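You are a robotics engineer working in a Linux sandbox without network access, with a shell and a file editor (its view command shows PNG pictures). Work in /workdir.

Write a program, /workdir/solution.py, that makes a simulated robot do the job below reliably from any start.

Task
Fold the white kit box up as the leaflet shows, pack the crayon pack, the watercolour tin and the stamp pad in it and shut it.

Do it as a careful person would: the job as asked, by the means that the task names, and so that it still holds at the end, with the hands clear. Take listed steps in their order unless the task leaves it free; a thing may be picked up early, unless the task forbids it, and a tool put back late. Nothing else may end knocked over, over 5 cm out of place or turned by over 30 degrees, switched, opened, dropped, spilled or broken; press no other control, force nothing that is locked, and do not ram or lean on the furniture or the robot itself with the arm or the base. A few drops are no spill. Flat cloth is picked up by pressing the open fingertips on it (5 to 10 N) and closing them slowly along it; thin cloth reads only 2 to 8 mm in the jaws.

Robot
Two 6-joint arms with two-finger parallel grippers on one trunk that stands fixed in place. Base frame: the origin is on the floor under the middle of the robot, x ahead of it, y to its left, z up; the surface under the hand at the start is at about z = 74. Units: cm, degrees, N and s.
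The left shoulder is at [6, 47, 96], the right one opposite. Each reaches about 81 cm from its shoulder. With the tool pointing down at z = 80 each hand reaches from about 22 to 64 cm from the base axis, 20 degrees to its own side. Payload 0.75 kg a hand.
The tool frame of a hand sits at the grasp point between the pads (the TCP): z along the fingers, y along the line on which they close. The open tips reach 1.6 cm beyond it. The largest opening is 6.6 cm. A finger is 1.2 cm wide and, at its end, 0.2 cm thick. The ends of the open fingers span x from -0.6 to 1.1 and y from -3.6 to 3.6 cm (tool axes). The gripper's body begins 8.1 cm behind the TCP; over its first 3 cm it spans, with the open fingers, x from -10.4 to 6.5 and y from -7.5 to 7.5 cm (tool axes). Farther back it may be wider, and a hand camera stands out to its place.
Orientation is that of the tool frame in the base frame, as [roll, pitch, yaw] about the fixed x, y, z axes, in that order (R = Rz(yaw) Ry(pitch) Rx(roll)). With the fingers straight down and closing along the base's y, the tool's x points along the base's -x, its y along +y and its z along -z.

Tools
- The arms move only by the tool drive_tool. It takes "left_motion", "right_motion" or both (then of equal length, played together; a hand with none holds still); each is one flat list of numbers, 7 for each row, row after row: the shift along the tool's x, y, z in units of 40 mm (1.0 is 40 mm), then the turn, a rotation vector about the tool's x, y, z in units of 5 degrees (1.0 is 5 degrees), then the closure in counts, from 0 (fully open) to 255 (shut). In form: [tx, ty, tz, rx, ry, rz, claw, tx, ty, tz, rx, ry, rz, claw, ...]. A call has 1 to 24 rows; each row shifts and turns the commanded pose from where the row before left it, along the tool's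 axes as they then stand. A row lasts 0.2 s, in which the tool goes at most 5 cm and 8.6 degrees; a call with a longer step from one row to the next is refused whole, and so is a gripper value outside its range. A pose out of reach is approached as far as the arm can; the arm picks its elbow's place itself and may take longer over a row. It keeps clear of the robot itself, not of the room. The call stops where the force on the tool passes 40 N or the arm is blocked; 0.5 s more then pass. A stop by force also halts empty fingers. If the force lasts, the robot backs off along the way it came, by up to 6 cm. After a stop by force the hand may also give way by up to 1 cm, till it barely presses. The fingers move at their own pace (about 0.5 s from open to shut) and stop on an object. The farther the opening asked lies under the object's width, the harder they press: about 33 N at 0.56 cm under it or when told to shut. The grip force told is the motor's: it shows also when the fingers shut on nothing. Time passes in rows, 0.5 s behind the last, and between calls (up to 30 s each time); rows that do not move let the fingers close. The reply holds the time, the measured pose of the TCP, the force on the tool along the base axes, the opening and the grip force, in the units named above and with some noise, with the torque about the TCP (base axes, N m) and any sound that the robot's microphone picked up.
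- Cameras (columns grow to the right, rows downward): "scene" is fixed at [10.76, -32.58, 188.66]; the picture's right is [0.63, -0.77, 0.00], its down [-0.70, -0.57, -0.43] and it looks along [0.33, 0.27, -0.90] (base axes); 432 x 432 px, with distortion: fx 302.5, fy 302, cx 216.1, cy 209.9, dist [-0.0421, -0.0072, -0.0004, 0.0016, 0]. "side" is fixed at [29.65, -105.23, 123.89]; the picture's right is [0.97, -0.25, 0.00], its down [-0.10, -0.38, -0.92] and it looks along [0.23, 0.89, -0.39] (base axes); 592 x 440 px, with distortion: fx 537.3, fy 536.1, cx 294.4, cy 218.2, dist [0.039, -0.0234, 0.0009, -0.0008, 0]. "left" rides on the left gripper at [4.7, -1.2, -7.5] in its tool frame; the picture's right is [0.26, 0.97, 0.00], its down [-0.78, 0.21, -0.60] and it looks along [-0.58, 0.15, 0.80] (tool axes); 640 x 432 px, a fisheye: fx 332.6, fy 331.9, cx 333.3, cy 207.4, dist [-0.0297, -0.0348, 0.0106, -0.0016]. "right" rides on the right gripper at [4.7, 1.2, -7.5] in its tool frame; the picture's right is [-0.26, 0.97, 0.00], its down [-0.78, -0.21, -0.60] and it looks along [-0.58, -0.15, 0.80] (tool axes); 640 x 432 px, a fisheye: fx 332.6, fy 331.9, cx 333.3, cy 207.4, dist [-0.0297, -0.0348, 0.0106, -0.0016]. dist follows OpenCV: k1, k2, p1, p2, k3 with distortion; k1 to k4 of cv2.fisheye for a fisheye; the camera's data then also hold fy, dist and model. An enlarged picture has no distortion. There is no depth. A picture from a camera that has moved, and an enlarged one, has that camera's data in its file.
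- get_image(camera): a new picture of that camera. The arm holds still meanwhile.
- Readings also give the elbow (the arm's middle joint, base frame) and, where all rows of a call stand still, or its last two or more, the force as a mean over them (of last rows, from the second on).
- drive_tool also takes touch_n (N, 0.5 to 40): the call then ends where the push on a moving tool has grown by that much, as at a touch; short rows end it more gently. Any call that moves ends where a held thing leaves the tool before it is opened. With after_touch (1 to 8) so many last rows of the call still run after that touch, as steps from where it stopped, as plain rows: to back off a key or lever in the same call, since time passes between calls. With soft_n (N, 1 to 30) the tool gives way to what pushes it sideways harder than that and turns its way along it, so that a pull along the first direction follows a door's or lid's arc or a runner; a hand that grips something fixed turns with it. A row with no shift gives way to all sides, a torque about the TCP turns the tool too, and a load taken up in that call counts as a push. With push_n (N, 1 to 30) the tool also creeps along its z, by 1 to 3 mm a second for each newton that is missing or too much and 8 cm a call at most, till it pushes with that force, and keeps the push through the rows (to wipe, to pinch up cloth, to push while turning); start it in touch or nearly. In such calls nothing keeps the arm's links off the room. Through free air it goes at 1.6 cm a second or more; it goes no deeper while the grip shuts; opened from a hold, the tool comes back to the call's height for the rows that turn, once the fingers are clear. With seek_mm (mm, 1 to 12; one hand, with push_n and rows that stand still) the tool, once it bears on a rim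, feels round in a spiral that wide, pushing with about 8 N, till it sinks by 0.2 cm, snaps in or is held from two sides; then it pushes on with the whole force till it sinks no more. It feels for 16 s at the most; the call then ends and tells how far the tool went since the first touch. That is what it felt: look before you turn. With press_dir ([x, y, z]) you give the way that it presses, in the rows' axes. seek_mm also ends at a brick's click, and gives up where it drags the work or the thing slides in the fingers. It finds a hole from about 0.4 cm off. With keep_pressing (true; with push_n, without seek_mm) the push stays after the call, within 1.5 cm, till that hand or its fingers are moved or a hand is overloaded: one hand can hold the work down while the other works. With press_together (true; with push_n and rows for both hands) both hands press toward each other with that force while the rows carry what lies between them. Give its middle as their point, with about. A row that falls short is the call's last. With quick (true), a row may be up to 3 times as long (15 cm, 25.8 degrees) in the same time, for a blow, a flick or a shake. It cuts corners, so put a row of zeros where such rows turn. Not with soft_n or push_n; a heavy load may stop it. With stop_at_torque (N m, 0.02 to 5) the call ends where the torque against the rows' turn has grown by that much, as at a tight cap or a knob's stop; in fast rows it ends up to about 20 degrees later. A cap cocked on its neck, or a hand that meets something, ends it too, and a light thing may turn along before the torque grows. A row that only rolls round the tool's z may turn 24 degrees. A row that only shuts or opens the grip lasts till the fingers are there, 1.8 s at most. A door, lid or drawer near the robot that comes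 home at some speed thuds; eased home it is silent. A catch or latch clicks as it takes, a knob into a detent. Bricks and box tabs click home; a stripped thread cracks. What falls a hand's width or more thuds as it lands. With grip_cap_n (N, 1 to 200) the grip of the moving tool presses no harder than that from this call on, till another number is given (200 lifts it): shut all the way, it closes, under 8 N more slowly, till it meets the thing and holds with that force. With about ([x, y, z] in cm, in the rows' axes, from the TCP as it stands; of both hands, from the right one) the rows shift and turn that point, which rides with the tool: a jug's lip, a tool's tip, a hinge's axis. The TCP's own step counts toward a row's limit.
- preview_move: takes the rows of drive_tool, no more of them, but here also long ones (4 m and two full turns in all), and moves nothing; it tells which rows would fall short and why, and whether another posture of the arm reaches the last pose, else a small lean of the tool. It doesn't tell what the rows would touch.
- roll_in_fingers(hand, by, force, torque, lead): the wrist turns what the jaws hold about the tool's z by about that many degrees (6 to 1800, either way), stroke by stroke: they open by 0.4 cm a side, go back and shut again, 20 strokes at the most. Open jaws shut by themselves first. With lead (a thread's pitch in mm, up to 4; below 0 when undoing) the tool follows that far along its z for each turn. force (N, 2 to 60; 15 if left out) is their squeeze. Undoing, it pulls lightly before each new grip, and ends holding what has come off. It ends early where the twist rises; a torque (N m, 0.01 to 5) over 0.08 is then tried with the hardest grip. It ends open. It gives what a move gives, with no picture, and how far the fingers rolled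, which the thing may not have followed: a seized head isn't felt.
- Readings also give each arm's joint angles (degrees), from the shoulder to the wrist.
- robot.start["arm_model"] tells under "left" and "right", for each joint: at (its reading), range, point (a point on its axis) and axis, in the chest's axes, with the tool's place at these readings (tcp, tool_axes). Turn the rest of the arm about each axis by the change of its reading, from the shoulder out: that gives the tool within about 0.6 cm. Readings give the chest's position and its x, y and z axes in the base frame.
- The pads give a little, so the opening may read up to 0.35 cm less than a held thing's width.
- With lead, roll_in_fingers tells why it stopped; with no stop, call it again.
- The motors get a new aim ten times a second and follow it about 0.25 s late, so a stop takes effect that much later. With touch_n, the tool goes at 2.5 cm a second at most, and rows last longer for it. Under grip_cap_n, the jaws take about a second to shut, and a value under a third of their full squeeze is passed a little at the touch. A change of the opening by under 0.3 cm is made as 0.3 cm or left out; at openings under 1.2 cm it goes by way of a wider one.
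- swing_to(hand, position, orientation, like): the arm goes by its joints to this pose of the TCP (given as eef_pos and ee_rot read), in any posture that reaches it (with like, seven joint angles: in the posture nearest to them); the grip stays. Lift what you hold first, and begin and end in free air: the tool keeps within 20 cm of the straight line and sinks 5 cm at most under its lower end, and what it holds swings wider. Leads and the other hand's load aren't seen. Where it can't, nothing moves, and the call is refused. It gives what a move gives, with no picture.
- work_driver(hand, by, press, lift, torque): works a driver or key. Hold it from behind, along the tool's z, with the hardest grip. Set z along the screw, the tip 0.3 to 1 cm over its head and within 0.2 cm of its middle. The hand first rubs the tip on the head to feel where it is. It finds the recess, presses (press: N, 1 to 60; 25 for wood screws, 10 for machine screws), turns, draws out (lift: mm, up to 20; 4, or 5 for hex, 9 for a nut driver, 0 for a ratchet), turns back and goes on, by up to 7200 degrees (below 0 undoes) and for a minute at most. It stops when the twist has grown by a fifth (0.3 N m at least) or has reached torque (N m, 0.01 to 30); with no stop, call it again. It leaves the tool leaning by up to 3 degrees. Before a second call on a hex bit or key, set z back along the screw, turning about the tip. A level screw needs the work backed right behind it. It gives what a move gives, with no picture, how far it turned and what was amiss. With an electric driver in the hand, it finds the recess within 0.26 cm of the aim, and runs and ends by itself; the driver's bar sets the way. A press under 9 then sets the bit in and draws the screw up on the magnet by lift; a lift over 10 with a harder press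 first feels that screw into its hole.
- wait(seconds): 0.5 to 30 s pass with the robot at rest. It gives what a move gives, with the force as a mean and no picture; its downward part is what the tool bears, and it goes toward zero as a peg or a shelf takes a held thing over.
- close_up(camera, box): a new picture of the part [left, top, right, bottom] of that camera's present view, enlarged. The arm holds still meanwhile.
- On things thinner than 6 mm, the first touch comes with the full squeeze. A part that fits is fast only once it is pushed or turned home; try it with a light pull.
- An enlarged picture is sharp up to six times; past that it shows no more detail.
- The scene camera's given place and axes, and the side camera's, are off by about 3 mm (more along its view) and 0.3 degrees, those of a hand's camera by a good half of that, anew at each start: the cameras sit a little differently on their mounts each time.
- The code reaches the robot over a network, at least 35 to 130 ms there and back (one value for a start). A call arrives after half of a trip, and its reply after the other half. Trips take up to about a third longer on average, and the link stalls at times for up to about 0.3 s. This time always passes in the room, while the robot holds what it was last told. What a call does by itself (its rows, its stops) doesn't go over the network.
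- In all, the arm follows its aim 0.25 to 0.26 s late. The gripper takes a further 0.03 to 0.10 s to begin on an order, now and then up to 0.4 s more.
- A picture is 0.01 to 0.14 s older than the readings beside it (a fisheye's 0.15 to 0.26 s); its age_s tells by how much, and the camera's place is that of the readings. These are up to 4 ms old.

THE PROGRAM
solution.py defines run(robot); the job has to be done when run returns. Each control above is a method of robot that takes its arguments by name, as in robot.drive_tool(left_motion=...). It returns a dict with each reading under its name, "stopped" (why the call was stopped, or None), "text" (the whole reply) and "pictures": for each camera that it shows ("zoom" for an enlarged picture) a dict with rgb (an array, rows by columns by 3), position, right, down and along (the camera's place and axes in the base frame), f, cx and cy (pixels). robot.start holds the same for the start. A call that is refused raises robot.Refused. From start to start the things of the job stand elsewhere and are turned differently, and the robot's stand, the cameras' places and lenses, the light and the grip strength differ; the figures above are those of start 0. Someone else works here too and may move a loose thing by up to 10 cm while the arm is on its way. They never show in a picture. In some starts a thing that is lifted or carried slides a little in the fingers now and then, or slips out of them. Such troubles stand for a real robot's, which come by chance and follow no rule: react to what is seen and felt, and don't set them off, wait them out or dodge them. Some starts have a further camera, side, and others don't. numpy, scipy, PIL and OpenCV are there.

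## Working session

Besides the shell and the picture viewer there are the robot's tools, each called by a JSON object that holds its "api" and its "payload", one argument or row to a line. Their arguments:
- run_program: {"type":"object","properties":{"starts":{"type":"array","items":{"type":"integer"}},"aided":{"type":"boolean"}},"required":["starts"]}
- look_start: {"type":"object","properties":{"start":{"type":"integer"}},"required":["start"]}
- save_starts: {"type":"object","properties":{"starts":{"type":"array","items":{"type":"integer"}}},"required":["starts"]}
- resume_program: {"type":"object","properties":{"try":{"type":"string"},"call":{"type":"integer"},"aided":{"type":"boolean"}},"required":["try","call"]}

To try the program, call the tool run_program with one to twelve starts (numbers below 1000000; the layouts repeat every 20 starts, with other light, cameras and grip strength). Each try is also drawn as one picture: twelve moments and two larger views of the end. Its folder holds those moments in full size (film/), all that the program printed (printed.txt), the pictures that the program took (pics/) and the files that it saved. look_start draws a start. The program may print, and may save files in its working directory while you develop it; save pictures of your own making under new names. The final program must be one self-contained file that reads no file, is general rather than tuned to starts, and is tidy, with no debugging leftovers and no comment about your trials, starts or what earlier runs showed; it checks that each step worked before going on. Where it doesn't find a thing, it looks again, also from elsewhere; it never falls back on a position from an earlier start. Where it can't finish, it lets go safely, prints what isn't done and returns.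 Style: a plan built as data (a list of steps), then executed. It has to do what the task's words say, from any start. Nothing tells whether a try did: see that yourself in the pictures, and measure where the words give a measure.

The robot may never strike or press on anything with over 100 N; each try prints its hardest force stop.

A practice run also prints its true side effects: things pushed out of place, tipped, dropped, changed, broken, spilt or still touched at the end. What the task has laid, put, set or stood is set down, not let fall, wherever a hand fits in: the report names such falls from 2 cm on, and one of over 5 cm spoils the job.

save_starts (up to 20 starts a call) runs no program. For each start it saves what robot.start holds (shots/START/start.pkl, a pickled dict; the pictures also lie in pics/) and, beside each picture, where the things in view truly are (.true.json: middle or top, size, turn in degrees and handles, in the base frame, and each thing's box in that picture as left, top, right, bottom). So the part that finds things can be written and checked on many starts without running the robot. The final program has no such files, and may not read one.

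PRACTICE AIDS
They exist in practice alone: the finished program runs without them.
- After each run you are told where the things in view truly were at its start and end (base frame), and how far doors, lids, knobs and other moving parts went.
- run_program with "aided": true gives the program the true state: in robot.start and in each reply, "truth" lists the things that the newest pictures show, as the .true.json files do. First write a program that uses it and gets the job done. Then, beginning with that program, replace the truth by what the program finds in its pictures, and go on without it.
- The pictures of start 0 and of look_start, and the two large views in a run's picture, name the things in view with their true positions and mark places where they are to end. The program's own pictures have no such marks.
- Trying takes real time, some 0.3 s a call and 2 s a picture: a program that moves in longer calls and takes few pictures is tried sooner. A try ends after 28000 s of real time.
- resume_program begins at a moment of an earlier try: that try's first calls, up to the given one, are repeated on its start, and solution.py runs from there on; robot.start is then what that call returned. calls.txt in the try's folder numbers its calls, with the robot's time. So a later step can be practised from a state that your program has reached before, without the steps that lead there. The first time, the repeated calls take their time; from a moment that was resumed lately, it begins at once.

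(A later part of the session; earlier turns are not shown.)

```bash
cd /workdir; sed -n 1,370p src/e_steps.py
```

```text
# ---------------------------------------------------------------- handling the box

# A pinch on a panel: where the fingertips lie on it and which way the tool points along it, both
# in the flat blank's axes, and whether the tool's y is the panel's inward (1) or outward normal.
# A panel that lies too low for the hand is met at a slant: its `lead` is what the jaws fold it by.
Grip = namedtuple("Grip", "hand panel spot heading face lead", defaults=[0])
UNDERSIDE = np.array([0.85, 0.0, 1.6])  # the lower edge of the shut fingertips
KNUCKLE = np.array([1.3, 0.0, -0.4])    # a spot of their underside, farther back


def pinch(box, grip, opening=0.0):
    axes = box.frame(grip.panel)[0]
    return tool_at(box.point(grip.panel, *grip.spot),
                   tool_axes(axes @ rot(Z, grip.heading)[:, 0], axes[:, 2] * grip.face), opening)


def ear_grip(hand, ear, heading, face):
    return Grip(hand, ear, (12.7 * side_of(ear), 12.2 if "front" in ear else -12.3), heading, face)


def held(box, grips):
    return box.folded({grip.panel: box.angles[grip.panel] + grip.lead for grip in grips})


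def way_in(box, grip, opening=4.0, depth=6.0):
    """The pose before a pinch, and the pose in which the open jaws straddle the panel."""
    pose = tool_at(pinch(box, grip).tip, pinch(held(box, [grip]), grip).R, opening)
    lowest = pose.tip[2] - abs(pose.R[2, 1]) * (opening / 2 + 0.2) - abs(pose.R[2, 0]) * 0.5
    pose = pose.shifted(Z * max(0.0, TABLE + 0.7 - lowest))
    return [pose.shifted(-depth * pinch(box, grip).R[:, 2]), pose]


def grip_ease(grip, box, states):
    return way_ease(grip.hand, way_in(box, grip) + [pinch(state, grip) for state in states], [box, box, *states])


def first_easy(options, ease, enough=0.6):
    """The first of some options that is easy enough; failing that the easiest, if it beats the earlier ones clearly."""
    best, best_ease = None, -np.inf
    for option in options:
        value = ease(option)
        if value >= enough:
            return option
        if value > best_ease + 0.15:
            best, best_ease = option, value
    return best


def variants(grip):
    return [grip._replace(heading=grip.heading + skew, face=grip.face * flip)
            for flip in (1, -1) for skew in (0, 10, -10, 20, -20)]


def distance_to(box, place):
    """How far the box's corners are from where they would be at a place."""
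    return np.hypot(*(box.middle[:2] - place[:2])) + abs(wrap(box.heading - place[2])) / 4


class Job:
    """The arms, the eyes and the latest state of the things, with the moves that all steps share."""

    def __init__(self, robot):
        self.arms = Arms(robot)
        self.eyes = Eyes(self.arms)
        self.box = FLAT.placed(*np.mean(WORK_AREA, 0)[:2], 0)
        self.lying = {}
        self.grips = {}

    def see(self, expected=None, hands=(), lost=False):
        """Look at the box; if it is not about as expected, look over the whole table with all cameras."""
        expected, grips = expected or self.box, list(self.grips.values())
        box = (None if lost else self.eyes.find_box(expected, hands, grips)) or self.eyes.find_box(expected, HANDS, grips, lost=True)
        if not box:
            raise Setback("the box is not seen")
        self.box = box
        return box

    def find(self, goods, expected=None, hands=(), spread=GOODS_SPREAD):
        """Look at one of the goods, where it is expected or else over the whole table."""
        self.lying[goods] = expected and self.eyes.find_goods(goods, expected, hands, spread) or self.eyes.find_goods(goods)
        if not self.lying[goods]:
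            raise Setback(f"the {goods.name} is not seen")
        return self.lying[goods]

    def search(self, look):
        """Look with the arms parked and, if that shows nothing, from elsewhere."""
        for lookout in (PARKED, ASIDE):
            for hand in HANDS:
                self.arms.swing(hand, best_posture(hand, [lookout[hand]])[1])
            try:
                return look()
            except Setback as setback:
                failure = setback
        raise failure

    def easiest(self, hand, ways, yielding=False):
        """Of ways that are functions of the box, the first that is comfortable, else the least tight."""
        boxes = () if yielding else itertools.repeat(self.box)
        way = first_easy(ways, lambda way: way_ease(hand, way(self.box), boxes), 1.0)
        if best_posture(hand, way(self.box))[0] < -0.6:
            raise Setback(f"the box is out of the {hand} hand's reach")
        return way

    def approach(self, ways):
        """Bring hands to the starts of their ways, which are functions of the box, and look there."""
        for _ in range(3):
            before = {hand: way(self.box) for hand, way in ways.items()}
            for hand, way in before.items():
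                self.arms.travel(hand, way[0], self.box, best_posture(hand, way)[1])
            self.see(hands=list(ways))
            starts = {hand: way(self.box)[0] for hand, way in ways.items()}
            if all(np.linalg.norm(starts[hand].p - before[hand][0].p) < 2.5 for hand in ways):
                return self.arms.move({hand: [start] for hand, start in starts.items()})
        raise Setback("the box keeps moving")

    def take(self, grips, states=lambda box: [], opening=4.5, depth=6.0):
        """Pinch panels, in postures that suit the states through which they are to be carried."""
        def way(grip):
            return lambda box: way_in(box, grip, opening, depth) + [pinch(state, grip) for state in states(held(box, grips))]

        course = states(held(self.box, grips))
        grips = [first_easy(variants(grip), lambda option: grip_ease(option, self.box, course), 0.45) for grip in grips]
        self.approach({grip.hand: way(grip) for grip in grips})
        self.arms.settle({grip.hand: way_in(self.box, grip, opening)[1] for grip in grips})
        self.box = held(self.box, grips)
        self.arms.move({grip.hand: [pinch(self.box, grip, opening / 2 if grip.lead else 0.0)] for grip in grips})
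        self.shut_on(grips)
        return self.see()

    def shut_on(self, grips):
        self.arms.jaws([grip.hand for grip in grips], 0.0)
        self.grips.update({grip.hand: grip for grip in grips})
        self.check_hold()

    def check_hold(self):
        empty = [grip for hand, grip in self.grips.items() if not 0.08 < self.arms.width(hand) < 1.0]
        for grip in empty:
            del self.grips[grip.hand]
        if empty:
            raise Setback(f"the {empty[0].hand} hand does not hold the {empty[0].panel} panel")

    def carry(self, states, pace=2.5):
        """Lead the pinched panels through states of the box."""
        ways = {}
        for hand, grip in self.grips.items():
            tool, axes = self.arms.reached(hand), self.box.frame(grip.panel)[0]
            spot = self.box.local(tool.p, grip.panel)
            ways[hand] = [Pose(state.point(grip.panel, *spot), state.frame(grip.panel)[0] @ axes.T @ tool.R, 0.0)
                          for state in states]
        try:
            self.arms.move(ways, pace)
        except Setback:
            tool = self.arms.reached(hand)
            self.box = states[np.argmin([np.linalg.norm(pose.p - tool.p) + angle_between(pose.R, tool.R) / 10 for pose in ways[hand]])]
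            raise
        self.box = states[-1]
        self.check_hold()

    def release(self, hands, opening=3.2, depth=6.0):
        self.grips = {hand: grip for hand, grip in self.grips.items() if hand not in hands}
        self.arms.jaws(hands, opening)
        self.arms.move({hand: [self.arms.pose(hand).backed(depth)] for hand in hands})

    def hold_down(self, hand, spot, axes, force):
        """Keep a spot of the blank on the table with the shut fingertips; `axes` turn with the box."""
        def finger(box):
            return tool_at(box.placed(*box.place)(*spot), rot(Z, box.heading) @ axes)

        self.approach({hand: lambda box: [finger(box).shifted(Z * 8), finger(box)]})
        self.arms.press({hand: finger(self.box)}, force)

    def park(self, hands=HANDS):
        for hand in hands:
            self.arms.park(hand, self.box)


# ---------------------------------------------------------------- the steps: side walls and ears

SET = 0.58  # the share of its largest angle that a crease keeps


def drag(job, place):
    """Slide the flat blank under two fingertips, stroke by stroke; the right one goes on pressing."""
    arms, goal = job.arms, job.box.placed(*place)
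    spots = {LEFT: [(2, 14), (2, 10), (-3, 10)], RIGHT: [(0, -28), (-4, -26), (-4, -21)]}
    forces, contacts = {LEFT: 15, RIGHT: 7}, {}

    def finger(box, spot, axes):
        return tool_at(box(*spot, CARD), axes)

    def land(hand):
        options = [(spot, aim(40 * MIRROR[hand], dip)) for spot in spots[hand] for dip in (78, 68, 58)]
        states = [job.box, *job.box.until(goal, 2)]
        contacts[hand] = first_easy(options, lambda option: way_ease(hand, [finger(box, *option) for box in states]), 1.0)
        job.approach({hand: lambda box: [finger(box, *contacts[hand]).shifted(Z * up) for up in (7, 0)]})
        arms.press({hand: finger(job.box, *contacts[hand])}, forces[hand])

    for hand in HANDS:
        land(hand)
    for _ in range(14):
        touched = {hand: job.box.local(arms.reached(hand).tip) for hand in HANDS}
        shifts = {hand: (goal(*spot) - job.box(*spot)) * [1, 1, 0] for hand, spot in touched.items()}
        longest = max(np.linalg.norm(shift) for shift in shifts.values())
        if longest < 0.5:
            return arms.lift([LEFT], 7)
        slipped = [hand for hand in HANDS if np.linalg.norm(touched[hand][:2] - contacts[hand][0]) > 4]
        if slipped:
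            arms.lift(slipped[:1], 5)
            land(slipped[0])
            continue
        share = min(1.0, 7 / longest)
        arms.move({hand: [arms.pose(hand).shifted(shift * share)] for hand, shift in shifts.items()}, pace=1.2)
        job.see(job.box.toward(goal, share))
    raise Setback("the blank does not follow the fingers")


def make_handle(job, overhang_at, bend_at):
    """Pinch the inner wall where it overhangs the table, and crease it so that it stands up."""
    arms = job.arms
    drag(job, overhang_at)
    box = job.see(hands=[LEFT])
    axes, lower_tip = aim(-100, 55, -120), TIP + Y * OPEN / 2

    def outside(box):
        return tool_at(box(-7.2, 19.1, -CARD / 2) + Y * 1.5, axes, OPEN, lower_tip)

    arms.travel(LEFT, outside(box).shifted([1, 1, 6]), box)
    box = job.see(hands=[LEFT])
    arms.settle({LEFT: outside(box).shifted(Z * 1.5)})
    arms.go(LEFT, *(outside(box).shifted(by) for by in ([0, 0, -1.5], [0, -3, -1.5], [0, -4.2, 1])), pace=0.7)
    start = arms.pose(LEFT).p + axes @ lower_tip
    arms.go(LEFT, *(tool_at(start + Z * 4 * f ** 0.7 - box.direction(0, f), rot(box.direction(1, 0), -20 * f) @ axes,
                            OPEN * (1 - f), TIP + Y * OPEN * (1 - f) / 2) for f in np.linspace(0, 1, 7)[1:]))
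    job.shut_on([Grip(LEFT, "inner", (-7.7, 15.8), -90, -1)])
    job.park([RIGHT])
    box = job.see(box.turned(box.direction(1, 0), 6, box(0, -13)).folded(front=7, top=10, inner=11), HANDS)
    flat = FLAT.placed(*bend_at, 0.3)
    job.carry(box.until(flat.folded(top=10, inner=60), 2) + [flat.folded(top=14, inner=98)], pace=2.0)
    arms.wait(3)
    job.carry([FLAT.placed(*bend_at).folded(top=4, inner=55)], pace=2.0)
    job.release([LEFT])


def tilted(box, side, degrees, pivot=14.0):
    """The box with one side raised, turned about a line on its other side."""
    return box.turned(box.direction(0, 1), -side * degrees, box(-pivot * side, 0))


def raise_side(job, wall, heading, tilt, tilt_at, fold_at, leave_at):
    """The left hand tilts the blank by its handle; the right hand takes a side wall and overbends it."""
    side = side_of(wall)
    handle, grip = Grip(LEFT, "inner", (6 * side, 16.0), -90, -1), Grip(RIGHT, wall, (11 * side, -1), heading, -1)

    def raising(box):
        return [tilted(box.toward(box.placed(*tilt_at), f), side, tilt * f) for f in (0.25, 0.5, 0.75, 1)]

    def lowering(box):
        start, end = box.placed(*tilt_at), box.placed(*fold_at, 0.3)
        return [tilted(start.toward(end, f), side, tilt * (1 - f), 11.4 + 2 * side).folded({wall: 90 * f ** 0.8})
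                for f in np.linspace(0, 1, 9)[1:]]

    if job.box.angles[wall] > 45:
        box = job.take([grip], lambda box: box.until(box.placed(*fold_at).folded({wall: 137}), 6))
        job.carry(box.until(box.placed(*fold_at, 0.3).folded({wall: 90}), 4))
    else:
        job.carry(raising(job.take([handle], raising, opening=3.2)))
        job.see()
        job.take([grip], lowering, opening=OPEN, depth=6.5)
        job.release([LEFT])
        job.park([LEFT])
        job.carry(lowering(job.see(hands=[LEFT])))
    box = job.see(hands=[LEFT])
    upright = box.placed(*fold_at, 0.3).folded({wall: 90})
    over = upright.folded({wall: 137})
    job.carry(box.until(over, 4))
    job.arms.wait(8)
    job.carry(over.until(upright, 3) + upright.until(box.placed(*leave_at, 0.1).folded({wall: 82}), 2))
    job.release([RIGHT])
    job.park([RIGHT])


def fold_ears(job, grips, fold_at, leave_at):
    """Overbend two ears that lie crosswise, one in each hand."""
    def bent(box, place, share):
        return box.placed(*place).folded({grip.panel: share * (147 if "front" in grip.panel else 157) for grip in grips})

    def folding(box):
        return box.until(bent(box, fold_at, 1.0), 12)

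    box = job.take(grips, folding, opening=5.0)
    job.carry(folding(box))
    job.arms.wait(8)
    eased = bent(box, fold_at, SET)
    job.carry(job.box.until(eased, 6) + eased.until(bent(box, leave_at, SET), 6))
    job.release(HANDS, 2.7)
    job.park()


# ---------------------------------------------------------------- the steps: back crease and front wall

def sliding(box, place):
    return box.until(box.placed(*place, 0.2), 3) + [box.placed(*place)]


def handles(box):
    """The pinches by which the box can be moved as it now stands."""
    if box.angles["top"] + box.angles["inner"] > 35 and box.angles["front"] < 20:
        yield from (Grip(LEFT, "inner", (u, 16.1), skew - 90, -1) for u in (0, -5, 5) for skew in (0, 22, -22))
    for skew, wall, hand, face in itertools.product((0, 25, -25), ("near", "far"), HANDS, (1, -1)):
        if box.angles[wall] > 60:
            yield Grip(hand, wall, (12.6 * side_of(wall), 0), 90 + 90 * side_of(wall) + skew, face)


def bring(job, place, tolerance):
    """Slide the box to a place, in as many goes as the arms' reach makes necessary."""
    for _ in range(5):
        box = job.box
        if distance_to(box, place) < tolerance:
            return
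        for share in (1.0, 0.6, 0.35):
            stop = box.toward(box.placed(*place), share).place
            grip = first_easy(handles(box), lambda grip: grip_ease(grip, box, sliding(box, stop)), 0.9)
            if not grip:
                raise Setback("the box has nothing to be taken by")
            if grip_ease(grip, box, sliding(box, stop)) > 0.5:
                break
        job.park([other_hand(grip.hand)])
        job.carry(sliding(job.take([grip], lambda box: sliding(box, stop), opening=3.2), stop))
        job.release([grip.hand])
        job.park([grip.hand])
        job.see(hands=HANDS)
    raise Setback("the box cannot be brought to its place")


def crease_back(job, tip_at, leave_at):
    """Tip the tray while the back wall is held down, so that the lid comes to stand off the table."""
    def tipping(box):
        return [tipped_back(box.folded(back=0, lid=0, inner=min(box.angles["inner"], 97 - box.angles["top"] - degrees)), degrees)
                for degrees in np.linspace(0, 84, 9)[1:]]

    box = job.take([Grip(LEFT, "inner", (-5, 16.2), -68, -1)],
                   lambda box: sliding(box, tip_at) + tipping(box.placed(*tip_at)), opening=3.2)
    job.carry(sliding(box, tip_at))
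    job.hold_down(RIGHT, (0, -13, CARD), aim(60, 55), 10)
    box = job.see()
    box = box.placed(*box.place)
    job.carry(tipping(box))
    job.arms.wait(3)
    job.carry(tipping(box)[-2:3:-1])
    job.park([RIGHT])
    job.carry(tipping(box)[3::-1] + sliding(box.folded(back=13, inner=72), leave_at))
    job.release([LEFT])
    job.box = job.box.folded(inner=52)


def hold_base(job):
    if not job.arms.arm[RIGHT].force:
        job.hold_down(RIGHT, (0, -1, CARD), aim(60, 66, 180), 13)


def raise_front(job, fold_at):
    """Crease the front wall by the handle, while the right hand holds the base down."""
    def raising(box):
        half, up = box.folded(front=45, inner=48), box.folded(front=87, inner=14)
        return box.until(half, 4) + half.until(up, 4)

    job.park([RIGHT])
    box = job.take([Grip(LEFT, "inner", (4, 16.1), -90, -1)],
```

```bash
cd /workdir; sed -n 370,720p src/e_steps.py; cat src/f_plan.py
```

```text
    box = job.take([Grip(LEFT, "inner", (4, 16.1), -90, -1)],
                   lambda box: sliding(box, fold_at) + raising(box.placed(*fold_at)), opening=3.2)
    job.carry(sliding(box, fold_at))
    hold_base(job)
    job.carry(raising(job.see()), pace=2.0)
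    job.arms.wait(2)
    job.carry(job.box.until(job.box.folded(front=30, inner=78), 4), pace=2.0)
    job.arms.wait(2)
    job.carry([job.box.folded(front=44, inner=48)], pace=2.0)
    job.release([LEFT], depth=5.0)


def rolled(box, front, slope):
    """The box with its front wall at an angle, and the inner wall sloping down from that by so much."""
    return box.folded(front=front, inner=180 + slope - front - box.angles["top"])


def tip_height(job, hand):
    return job.box.local(job.arms.reached(hand).tip)[2]


def push_inner_wall(job):
    """The left fingertips raise the front wall by the inner wall, and press this down on the ears.

    The ears stand too high as long as the side walls lean out. These right themselves only while the
    inner wall slides across the ears, so it lands on them with the front wall not yet upright.
    """
    arms = job.arms

    def finger(box):
        return tool_at(box.point("inner", 6.0, 18.1, -CARD / 2), aim(box.heading - 108, 44), 0.0, UNDERSIDE)

    def rolling(box):
        slope = sum(box.angles[name] for name in ("front", "top", "inner")) - 180
        stages = [rolled(box, front, max(slope, angle)) for front, angle in ((55, -60), (65, -32), (71, -10))]
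        return [finger(box).shifted(-2.5 * box.frame("inner")[0][:, 2]), *map(finger, (box, *stages))]

    job.approach({LEFT: rolling})
    arms.go(LEFT, *rolling(job.box)[1:], pace=0.9)
    job.box = job.box.folded(front=73, top=8)
    for _ in range(9):
        height = tip_height(job, LEFT)
        box = job.see(rolled(job.box, job.box.angles["front"], np.interp(height, [4.5, 7.0], [22, -10])), [LEFT])
        if height < 5.0:
            return
        arms.go(LEFT, arms.pose(LEFT).shifted(box.direction(0, np.clip(0.07 * (box.angles["front"] - 81), -0.35, 0.5))))
        arms.bear({LEFT: 14})
        arms.wait(2.5)
    raise Setback("the inner wall does not go down")


def straddle_wall(job):
    """The right jaws come down over the front wall and fold the inner wall against it."""
    arms = job.arms

    def straddle(box, inside, outside, height):
        axes = rot(box.direction(0, 1), -9) @ tool_axes(-Z, box.direction(0, -1))
        return tool_at(box(-5.4, (inside + outside) / 2, height), axes, outside - inside)

    job.approach({RIGHT: lambda box: [straddle(box, 4.9, 10.2, height) for height in (9, 4, 2)]})
    box = job.box
    arms.settle({RIGHT: straddle(box, 4.9, 10.2, 4.6)})
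    for inside, outside, force in ((4.9, 10.0, 10), (5.0, 9.4, 12), (5.1, 8.9, 13), (5.2, 8.7, 14), (5.3, 8.7, 16),
                                   (5.5, 8.7, 18), (5.7, 8.6, 18), (5.9, 8.6, 18)):
        arms.go(RIGHT, straddle(box, inside, outside, tip_height(job, RIGHT)), pace=0.5)
        arms.bear({RIGHT: force})
        arms.wait(1)
        if tip_height(job, RIGHT) < 2.5:
            break
    arms.lift([LEFT], 2.5)
    arms.go(RIGHT, straddle(box, 5.9, 8.6, min(tip_height(job, RIGHT), 2.6)), pace=0.5)
    arms.jaws([RIGHT], 0.0)
    arms.bear({RIGHT: 0})
    if not (0.5 < arms.width(RIGHT) < 1.5 and tip_height(job, RIGHT) < 3.4):
        raise Setback("the jaws do not get down over the inner wall")


def press_home(job):
    """The left fingers press the wall's top while the right jaws squeeze and ease, till the tabs click."""
    arms = job.arms

    def on_ridge(box):
        return tool_at(box(5.5, 7.8, 5.8), aim(box.heading - 97, 20), 0.0, KNUCKLE)

    arms.go(LEFT, on_ridge(job.box).shifted(Z * 2.5))
    box, clicks = job.see(job.box.folded(LATCHED, top=52, inner=126), HANDS), arms.clicks
    arms.press({LEFT: on_ridge(box)}, 12)
    for force in (16, 18, 20, 20, 22, 22, 24, 24, 26, 26, 26, 26):
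        arms.bear({LEFT: force})
        arms.jaws([RIGHT], 1.4)
        arms.wait(3)
        arms.jaws([RIGHT], 0.0)
        arms.wait(1)
        if arms.clicks >= clicks + 2:
            break
    arms.bear({LEFT: 6})
    arms.jaws([RIGHT], 3.5)
    arms.lift([RIGHT], 8)
    arms.lift([LEFT], 6)
    job.park()


def roll_over(job):
    """Roll the inner wall over the front ears and press it home; unless the tabs hold it, the wall springs back."""
    hold_base(job)
    try:
        push_inner_wall(job)
        straddle_wall(job)
    except Setback:
        job.box = job.box.folded(front=51, top=5, inner=77)
        raise
    press_home(job)
    box = job.see(job.box.folded(LATCHED, top=70, inner=110), HANDS)
    job.box = box.folded(LATCHED) if box.angles["front"] > 80 else box.folded(top=45, inner=52)


# ---------------------------------------------------------------- the steps: the lid

def on_its_back(box):
    """The box with its back wall pressed flat on the table; the light tray then tips up."""
    return tipped_back(box.placed(*box.place).folded(back=0), box.angles["back"])


def hold_back_wall(job, force):
    job.hold_down(LEFT, (0, -11.2, CARD), aim(-90, 52), force)
    return job.see(on_its_back(job.box), [LEFT])


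def raise_lid(job, hold_at, leave_at):
    """Swing the lid up by its flap while the back wall is held; it sinks back to where its edges can be taken."""
    def swinging(box):
        return [box.folded(lid=lid, flap=max(5, 40 - lid)) for lid in range(15, 86, 14)]

    box = job.take([Grip(RIGHT, "flap", (-2, -31.2), 85, 1, 35)],
                   lambda box: sliding(box, hold_at) + swinging(on_its_back(box.placed(*hold_at))), depth=5.0)
    job.carry(sliding(box, hold_at))
    job.carry(swinging(hold_back_wall(job, 13)))
    job.arms.wait(3)
    job.carry(job.box.until(job.box.folded(lid=32), 4))
    job.park([LEFT])
    job.carry(sliding(job.see(hands=[LEFT]).folded(back=12, lid=30, flap=15), leave_at))
    job.release([RIGHT], 2.5, 5.0)


def bending(box, panel, over, fold_at, leave_at):
    """States in which an edge of the lid is overbent against the table, and those that lead on from there."""
    flat = box.placed(*fold_at).folded({panel: 70}, back=2, lid=1)
    bent, eased = flat.folded({panel: over}), flat.folded({panel: SET * over})
    return (box.until(flat, 5) + flat.until(bent, 4),
            bent.until(eased, 4) + eased.until(eased.placed(*leave_at).folded(back=14, lid=25), 5))


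def fold_lid_edge(job, grip, **fold):
    box = job.take([grip], lambda box: sum(bending(box, grip.panel, **fold), []), depth=5.0)
    over, back = bending(box, grip.panel, **fold)
    job.carry(over)
    job.arms.wait(3)
    job.carry(back, pace=2.0)
    job.release([RIGHT], 2.5, 5.0)


def flatten_wings(job):
    """Press both wings down flat on the lid, so that they come to stand square."""
    arms = job.arms

    def strokes(wing, turn, dip, roll):
        def way(box):
            side, lid = side_of(wing), box.angles["lid"]
            level = lid + np.degrees(np.arcsin(box.frame("lid")[0][2, 1]))
            spots = [box.point("lid", 13.3 * side, -22, 3.2) + Z * up for up in (5, 0)]
            spots += [box.folded({wing: angle}, lid=lid).point(wing, 12.35 * side, -22, -0.35)
                      for lid, angle in ((lid, 95), (lid, 124), (level, 138), (level, 155), (level, 171))]
            return [tool_at(spot, aim(box.heading + 90 + turn * side, dip, roll)) for spot in spots]
        return way

    hold_back_wall(job, 12)
    for wing in (wing for wing in WINGS if job.box.angles[wing] < 92):
        stroke = job.easiest(RIGHT, [strokes(wing, *pose) for pose in itertools.product((25, 10, -5), (58, 70), (0, 180))])
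        job.approach({RIGHT: stroke})
        way = stroke(job.box)
        arms.go(RIGHT, *way[1:], pace=1.0)
        arms.bear({RIGHT: 5})
        arms.wait(5)
        arms.lift([RIGHT], 0.8)
        arms.go(RIGHT, *way[-2:1:-1], pace=0.4)
        arms.go(RIGHT, way[1], way[0])
        job.see(job.box.folded({wing: 100}, lid=8), HANDS)
    job.park()
    job.box = job.box.placed(*job.box.place)


def square_ears(job):
    """Overbend the back ears once more: one that stands out blocks the back wall."""
    job.hold_down(LEFT, (0, 7.8, 5.5), aim(-90, 45), 14)
    for ear in BACK_EARS:
        if job.box.angles[ear] < 87:
            def folding(box, ear=ear):
                return box.until(box.folded({ear: 158}), 6)

            job.carry(folding(job.take([ear_grip(RIGHT, ear, 90 + side_of(ear) * 80, 1)], folding, opening=3.5, depth=5.0)))
            job.arms.wait(8)
            job.carry(job.box.until(job.box.folded({ear: 92}), 5))
            job.release([RIGHT], 2.5, 5.0)
    job.park()


# ---------------------------------------------------------------- the steps: packing and shutting

def riding(state, before, after):
    """The state of a held thing after the tool has gone from one pose to another."""
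    turn = after.R @ before.R.T
    return Box(after.p + turn @ (state.middle - before.p), turn @ state.axes, state.angles, state.shape)


def pack(job, goods, spot):
    """Take one of the goods across its width and set it down on a spot of the tray."""
    arms, width = job.arms, goods.size[1]

    def taking(lying, turn, dip):
        """The poses from which the camera sees it, above it and around it."""
        pose = tool_at(lying.middle + Z * 0.45, aim(wrap(2 * lying.heading + 180) / 2 - 90 + turn, dip), OPEN)
        return [pose.shifted(Z * 7 - 6 * unit(pose.R[:, 2] * [1, 1, 0])), pose.shifted(Z * 3), pose]

    def placing(box, dip):
        pose = tool_at(box(*spot) + Z * 0.45, aim(box.heading - 90, dip))
        return [pose.shifted(Z * (8 - spot[2])), pose]

    def check_hold():
        if abs(arms.width(LEFT) - width) > 0.8:
            raise Setback(f"the hand does not hold the {goods.name}")

    lying = job.search(lambda: job.find(goods))
    for _ in range(3):
        turn, dip = first_easy(itertools.product((0, 180), (74, 66, 82, 58)), lambda option: way_ease(
            LEFT, taking(lying, *option) + placing(job.box, option[1]), zones=[STAND]), 1.0)
        arms.travel(LEFT, taking(lying, turn, dip)[0], job.box)
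        before, lying = lying, job.find(goods, lying, [LEFT])
        if np.linalg.norm(lying.middle - before.middle) < 1.0:
            break
    _, above, around = taking(lying, turn, dip)
    arms.settle({LEFT: above})
    arms.go(LEFT, arms.pose(LEFT).shifted(around.p - above.p), pace=0.6)
    arms.jaws([LEFT], 0.0, grip_cap_n=11)
    check_hold()
    taken, job.lying[goods] = arms.reached(LEFT), None
    arms.go(LEFT, arms.pose(LEFT).shifted(Z * 7), placing(job.box, dip)[0])
    check_hold()
    box = job.see()
    carried = job.find(goods, riding(lying, taken, arms.reached(LEFT)), [LEFT], HELD_SPREAD)
    slid = (carried.middle - arms.reached(LEFT).tip) * [1, 1, 0]
    above, down = (pose.shifted(-slid) for pose in placing(box, dip))
    arms.settle({LEFT: above})
    arms.go(LEFT, down.shifted(Z * 1.5), pace=1.5)
    arms.settle({LEFT: down})
    check_hold()
    arms.jaws([LEFT], width + 0.7, grip_cap_n=200)
    arms.lift([LEFT], 9)
    arms.go(LEFT, arms.pose(LEFT).shifted(box.direction(0, 6)))
    job.find(goods, block(goods).placed(*box(*spot)[:2], box.heading - 90, spot[2]), [LEFT])


def fork(box, upper, lower, roll):
    """The pose with a fingertip at each of two points of the box's middle plane, and the hand above their line."""
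    pointing = np.cross(box.direction(1, 0), upper - lower)
    return tool_at((upper + lower) / 2, tool_axes(-np.sign(pointing[2]) * pointing, (upper - lower) * roll),
                   np.linalg.norm(upper - lower))


def raise_back(job):
    """Push the lid and the back wall up from beneath; they sink back to where the open jaws can span them."""
    def pushes(roll):
        def way(box):
            spots = [(box(0, -34, 4.5), 33), (box(0, -25.5, 3.0), 33)]
            spots += [(box.folded(back=back, lid=lid).point("lid", 0, -13.47 - out, -0.3), dip)
                      for back, lid, out, dip in ((20, 24, 9.8, 5), (50, 28, 9.9, 8), (78, 33, 10.1, 22),
                                                  (91, 36, 10.2, 32), (91, 50, 10.4, 38))]
            return [tool_at(spot, aim(box.heading + 90, dip, roll)) for spot, dip in spots]
        return way

    push = job.easiest(RIGHT, [pushes(90), pushes(-90)], yielding=True)
    job.approach({RIGHT: push})
    way = push(job.box)
    job.arms.go(RIGHT, *way[1:], pace=1.2)
    job.arms.wait(3)
    job.arms.go(RIGHT, *way[-2:1:-1], way[2].backed(4), pace=1.5)
    job.see(job.box.folded(back=39, lid=22))


def shut_lid(job):
    """The right jaws span back wall and lid and tilt them up; the left jaws span lid and flap and tuck it in."""
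    arms = job.arms

    def pushes(roll):
        def way(box):
            return [fork(box, box(0, v, z) + box.direction(*rot(X, -dip)[:, 2]) * OPEN, box(0, v, z), roll)
                    for v, z, dip in ((-24, 3.6, 24), (-12, 3.5, 23), (-8.5, 3.9, 24), (-8.5, 3.9, 42))]
        return way

    def tucks(roll):
        def way(box):
            def top(lid):
                return box.folded(lid=lid + 90 - box.angles["back"]).point("lid", 0, -27.4, -CARD / 2)

            def side(lid, flap):
                return box.folded(lid=lid + 90 - box.angles["back"], flap=flap).point("flap", 0, -31.2, -CARD / 2)

            now = box.angles["back"] + box.angles["lid"] - 90
            first = fork(box, top(now), side(now, 100), roll)
            return [first.backed(4).shifted(Z * 0.8), first.backed(2).shifted(Z * 0.5), first,
                    *(fork(box, top(lid), side(lid, flap), roll) for lid, flap in ((68, 104), (74, 104), (79, 99))),
                    *(fork(box, top(lid), box(0, v, z), roll) for lid, v, z in ((80, 9.0, 6.0), (85, 9.1, 4.3), (91, 8.4, 2.8)))]
        return way

    roll = max((1, -1), key=lambda roll: way_ease(LEFT, tucks(roll)(job.box.folded(back=90, lid=55))))
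    holder = fork(FLAT, Z + Y * -1, 0 * Z, roll).R
    job.hold_down(LEFT, (0, 7.8, 5.6), holder, 14)
    if job.box.angles["back"] < 30:
        raise_back(job)
    push = job.easiest(RIGHT, [pushes(1), pushes(-1)], yielding=True)
    job.approach({RIGHT: push})
    arms.go(RIGHT, *push(job.box)[1:], pace=1.2)
    box = job.see(job.box.folded(back=90, lid=55), [LEFT])
    arms.lift([LEFT], 1.0)
    arms.go(LEFT, arms.pose(LEFT).shifted(box.direction(0, 5)), tucks(roll)(box)[0])
    way = tucks(roll)(job.see(hands=[LEFT]))
    arms.settle({LEFT: way[1]})
    for pose, lid, flap in zip(way[2:], (55, 68, 74, 79, 80, 85, 91), (100, 104, 104, 99, 95, 90, 88)):
        arms.go(LEFT, pose, pace=0.7)
        job.see(job.box.folded(lid=lid, flap=flap))
    arms.go(RIGHT, arms.pose(RIGHT).shifted(job.box.direction(0, 0.5)))
    arms.bear({LEFT: 8})
    arms.wait(2)
    job.see()
    arms.go(RIGHT, arms.pose(RIGHT).backed(6))
    arms.bear({LEFT: 0})
    arms.go(LEFT, arms.pose(LEFT).backed(6))
    job.park()
    arms.wait(10)


# ---------------------------------------------------------------- the plan

# A step begins with the box at its place (x, y, heading) and is over when `done` holds.
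Step = namedtuple("Step", "name place action settings done")
TRIES = 3
PACKING_PLACE = (39.5, 1, -8)


def at_least(**limits):
    return lambda job: all(job.box.angles[name.replace("_", " ")] >= limit for name, limit in limits.items())


def packed(goods):
    """Whether one of the goods lies within the walls, and well under their rim."""
    return lambda job: bool(job.lying.get(goods)) and (np.abs(job.box.local(job.lying[goods].points())) < [9.6, 8.0, 4.8]).all()


PLAN = [
    Step("crease the inner wall as a handle", None, make_handle,
         dict(overhang_at=(36, -4, 25), bend_at=(39, -2, 10)), at_least(inner=35)),
    Step("raise the near side wall", (39, -2, 10), raise_side,
         dict(wall="near", heading=5, tilt=38, tilt_at=(41, -6, 10), fold_at=(39, -17, 0), leave_at=(40.5, -13, 10)),
         at_least(near=70)),
    Step("raise the far side wall", (40.5, -13, 10), raise_side,
         dict(wall="far", heading=163, tilt=68, tilt_at=(40.5, -13, 10), fold_at=(34.5, -20, 30), leave_at=(36, -4, 20)),
         at_least(far=70)),
    Step("fold in the first two ears", (36, -4, 20), fold_ears,
         dict(grips=[ear_grip(LEFT, "far front ear", 190, -1), ear_grip(RIGHT, "near back ear", 0, 1)],
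              fold_at=(35, 1, 26), leave_at=(35.5, 1.5, -16)),
         at_least(far_front_ear=58, near_back_ear=72)),
    Step("fold in the other two ears", (35.5, 1.5, -16), fold_ears,
         dict(grips=[ear_grip(LEFT, "near front ear", 5, -1), ear_grip(RIGHT, "far back ear", 175, 1)],
              fold_at=(36.5, -7.4, -21), leave_at=(39, -5, -24)),
         at_least(near_front_ear=58, far_back_ear=72)),
    Step("crease the back wall", (39, -5, -24), crease_back,
         dict(tip_at=(40.5, -2, -35), leave_at=(37.5, -3, -24)), at_least(back=7)),
    Step("raise the front wall", (37.5, -3, -24), raise_front, dict(fold_at=(38, -2, 12)), at_least(front=25)),
    Step("roll the inner wall over", (38, -2, 12), roll_over, {}, lambda job: job.box.latched),
    Step("raise the lid", (38, -2, 12), raise_lid, dict(hold_at=(40, 1, 5), leave_at=(40, -2, 15)), at_least(lid=12)),
    Step("fold the near wing", (40, -2, 15), fold_lid_edge,
         dict(grip=Grip(RIGHT, "near wing", (-11.4, -24), 45, 1, 10), over=115, fold_at=(40, -2, 15), leave_at=(41, -1, 10)),
         at_least(near_wing=52)),
    Step("fold the flap", (41, -1, 10), fold_lid_edge,
         dict(grip=Grip(RIGHT, "flap", (-2, -31.2), 90, 1), over=115, fold_at=(42, 0, 0), leave_at=(43, 0, -25)),
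         at_least(flap=50)),
    Step("fold the far wing", (43, 0, -25), fold_lid_edge,
         dict(grip=Grip(RIGHT, "far wing", (11.4, -20.8), 140, -1, 10), over=112, fold_at=(43, 0, -25), leave_at=PACKING_PLACE),
         at_least(far_wing=52)),
    Step("flatten the wings", PACKING_PLACE, flatten_wings, {}, at_least(near_wing=86, far_wing=86)),
    Step("square the back ears", PACKING_PLACE, square_ears, {}, at_least(near_back_ear=84, far_back_ear=84)),
    Step("pack the watercolour tin", PACKING_PLACE, pack, dict(goods=TIN, spot=(3.45, 0, 0.14)), packed(TIN)),
    Step("pack the crayons", None, pack, dict(goods=CRAYONS, spot=(-3.45, 0, 0.14)), packed(CRAYONS)),
    Step("pack the stamp pad", None, pack, dict(goods=PAD, spot=(0, 0, 1.85)), packed(PAD)),
    Step("shut the lid", None, shut_lid, {}, at_least(back=82, lid=84, flap=70)),
]


def let_go(job):
    """Set the box down if it is held, open the jaws and draw the hands clear, as far as each can be done."""
    arms = job.arms

    def set_down():
        if job.grips:
            job.carry(job.box.until(job.box.placed(*job.box.place, 0.2), 4))

    def draw_back(hand):
        arms.arm[hand].force = 0.0
        pose = arms.reached(hand)
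        if pose.p[2] < TABLE + 20:
            opening = min(OPEN, pose.opening + 2.5) if hand in job.grips else pose.opening
            arms.go(hand, pose.opened(opening).shifted(Z * 0.3), grip_cap_n=200)
            arms.go(hand, arms.pose(hand).backed(6).shifted(Z * 2))

    for move, *hand in ((set_down,), (draw_back, RIGHT), (draw_back, LEFT), (job.park, [RIGHT]), (job.park, [LEFT])):
        try:
            move(*hand)
        except Setback as setback:
            print(f"letting go: {setback}")
    sprung = {grip.panel: SET * job.box.angles[grip.panel] for grip in job.grips.values() if job.box.angles[grip.panel] > 95}
    job.box, job.grips = job.box.placed(*job.box.place).folded(sprung), {}


def carry_out(job, step):
    for attempt in range(TRIES):
        if step.done(job):
            return True
        try:
            if step.place:
                bring(job, step.place, 2.5 if attempt else 4.5)
            step.action(job, **step.settings)
            job.see(hands=HANDS)
        except Setback as setback:
            print(f"{step.name}: {setback}")
            let_go(job)
            job.search(lambda: job.see(hands=HANDS))
    return step.done(job)


def start(job):
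    job.search(lambda: job.see(lost=True))


def run(robot):
    job, remaining = Job(robot), list(PLAN)
    try:
        start(job)
        while remaining and carry_out(job, remaining[0]):
            remaining.pop(0)
    except Setback as setback:
        print(setback)
    if remaining:
        let_go(job)
        print("Not done:", "; ".join(step.name for step in remaining))
    else:
        print("The box is folded, packed and shut.")
```

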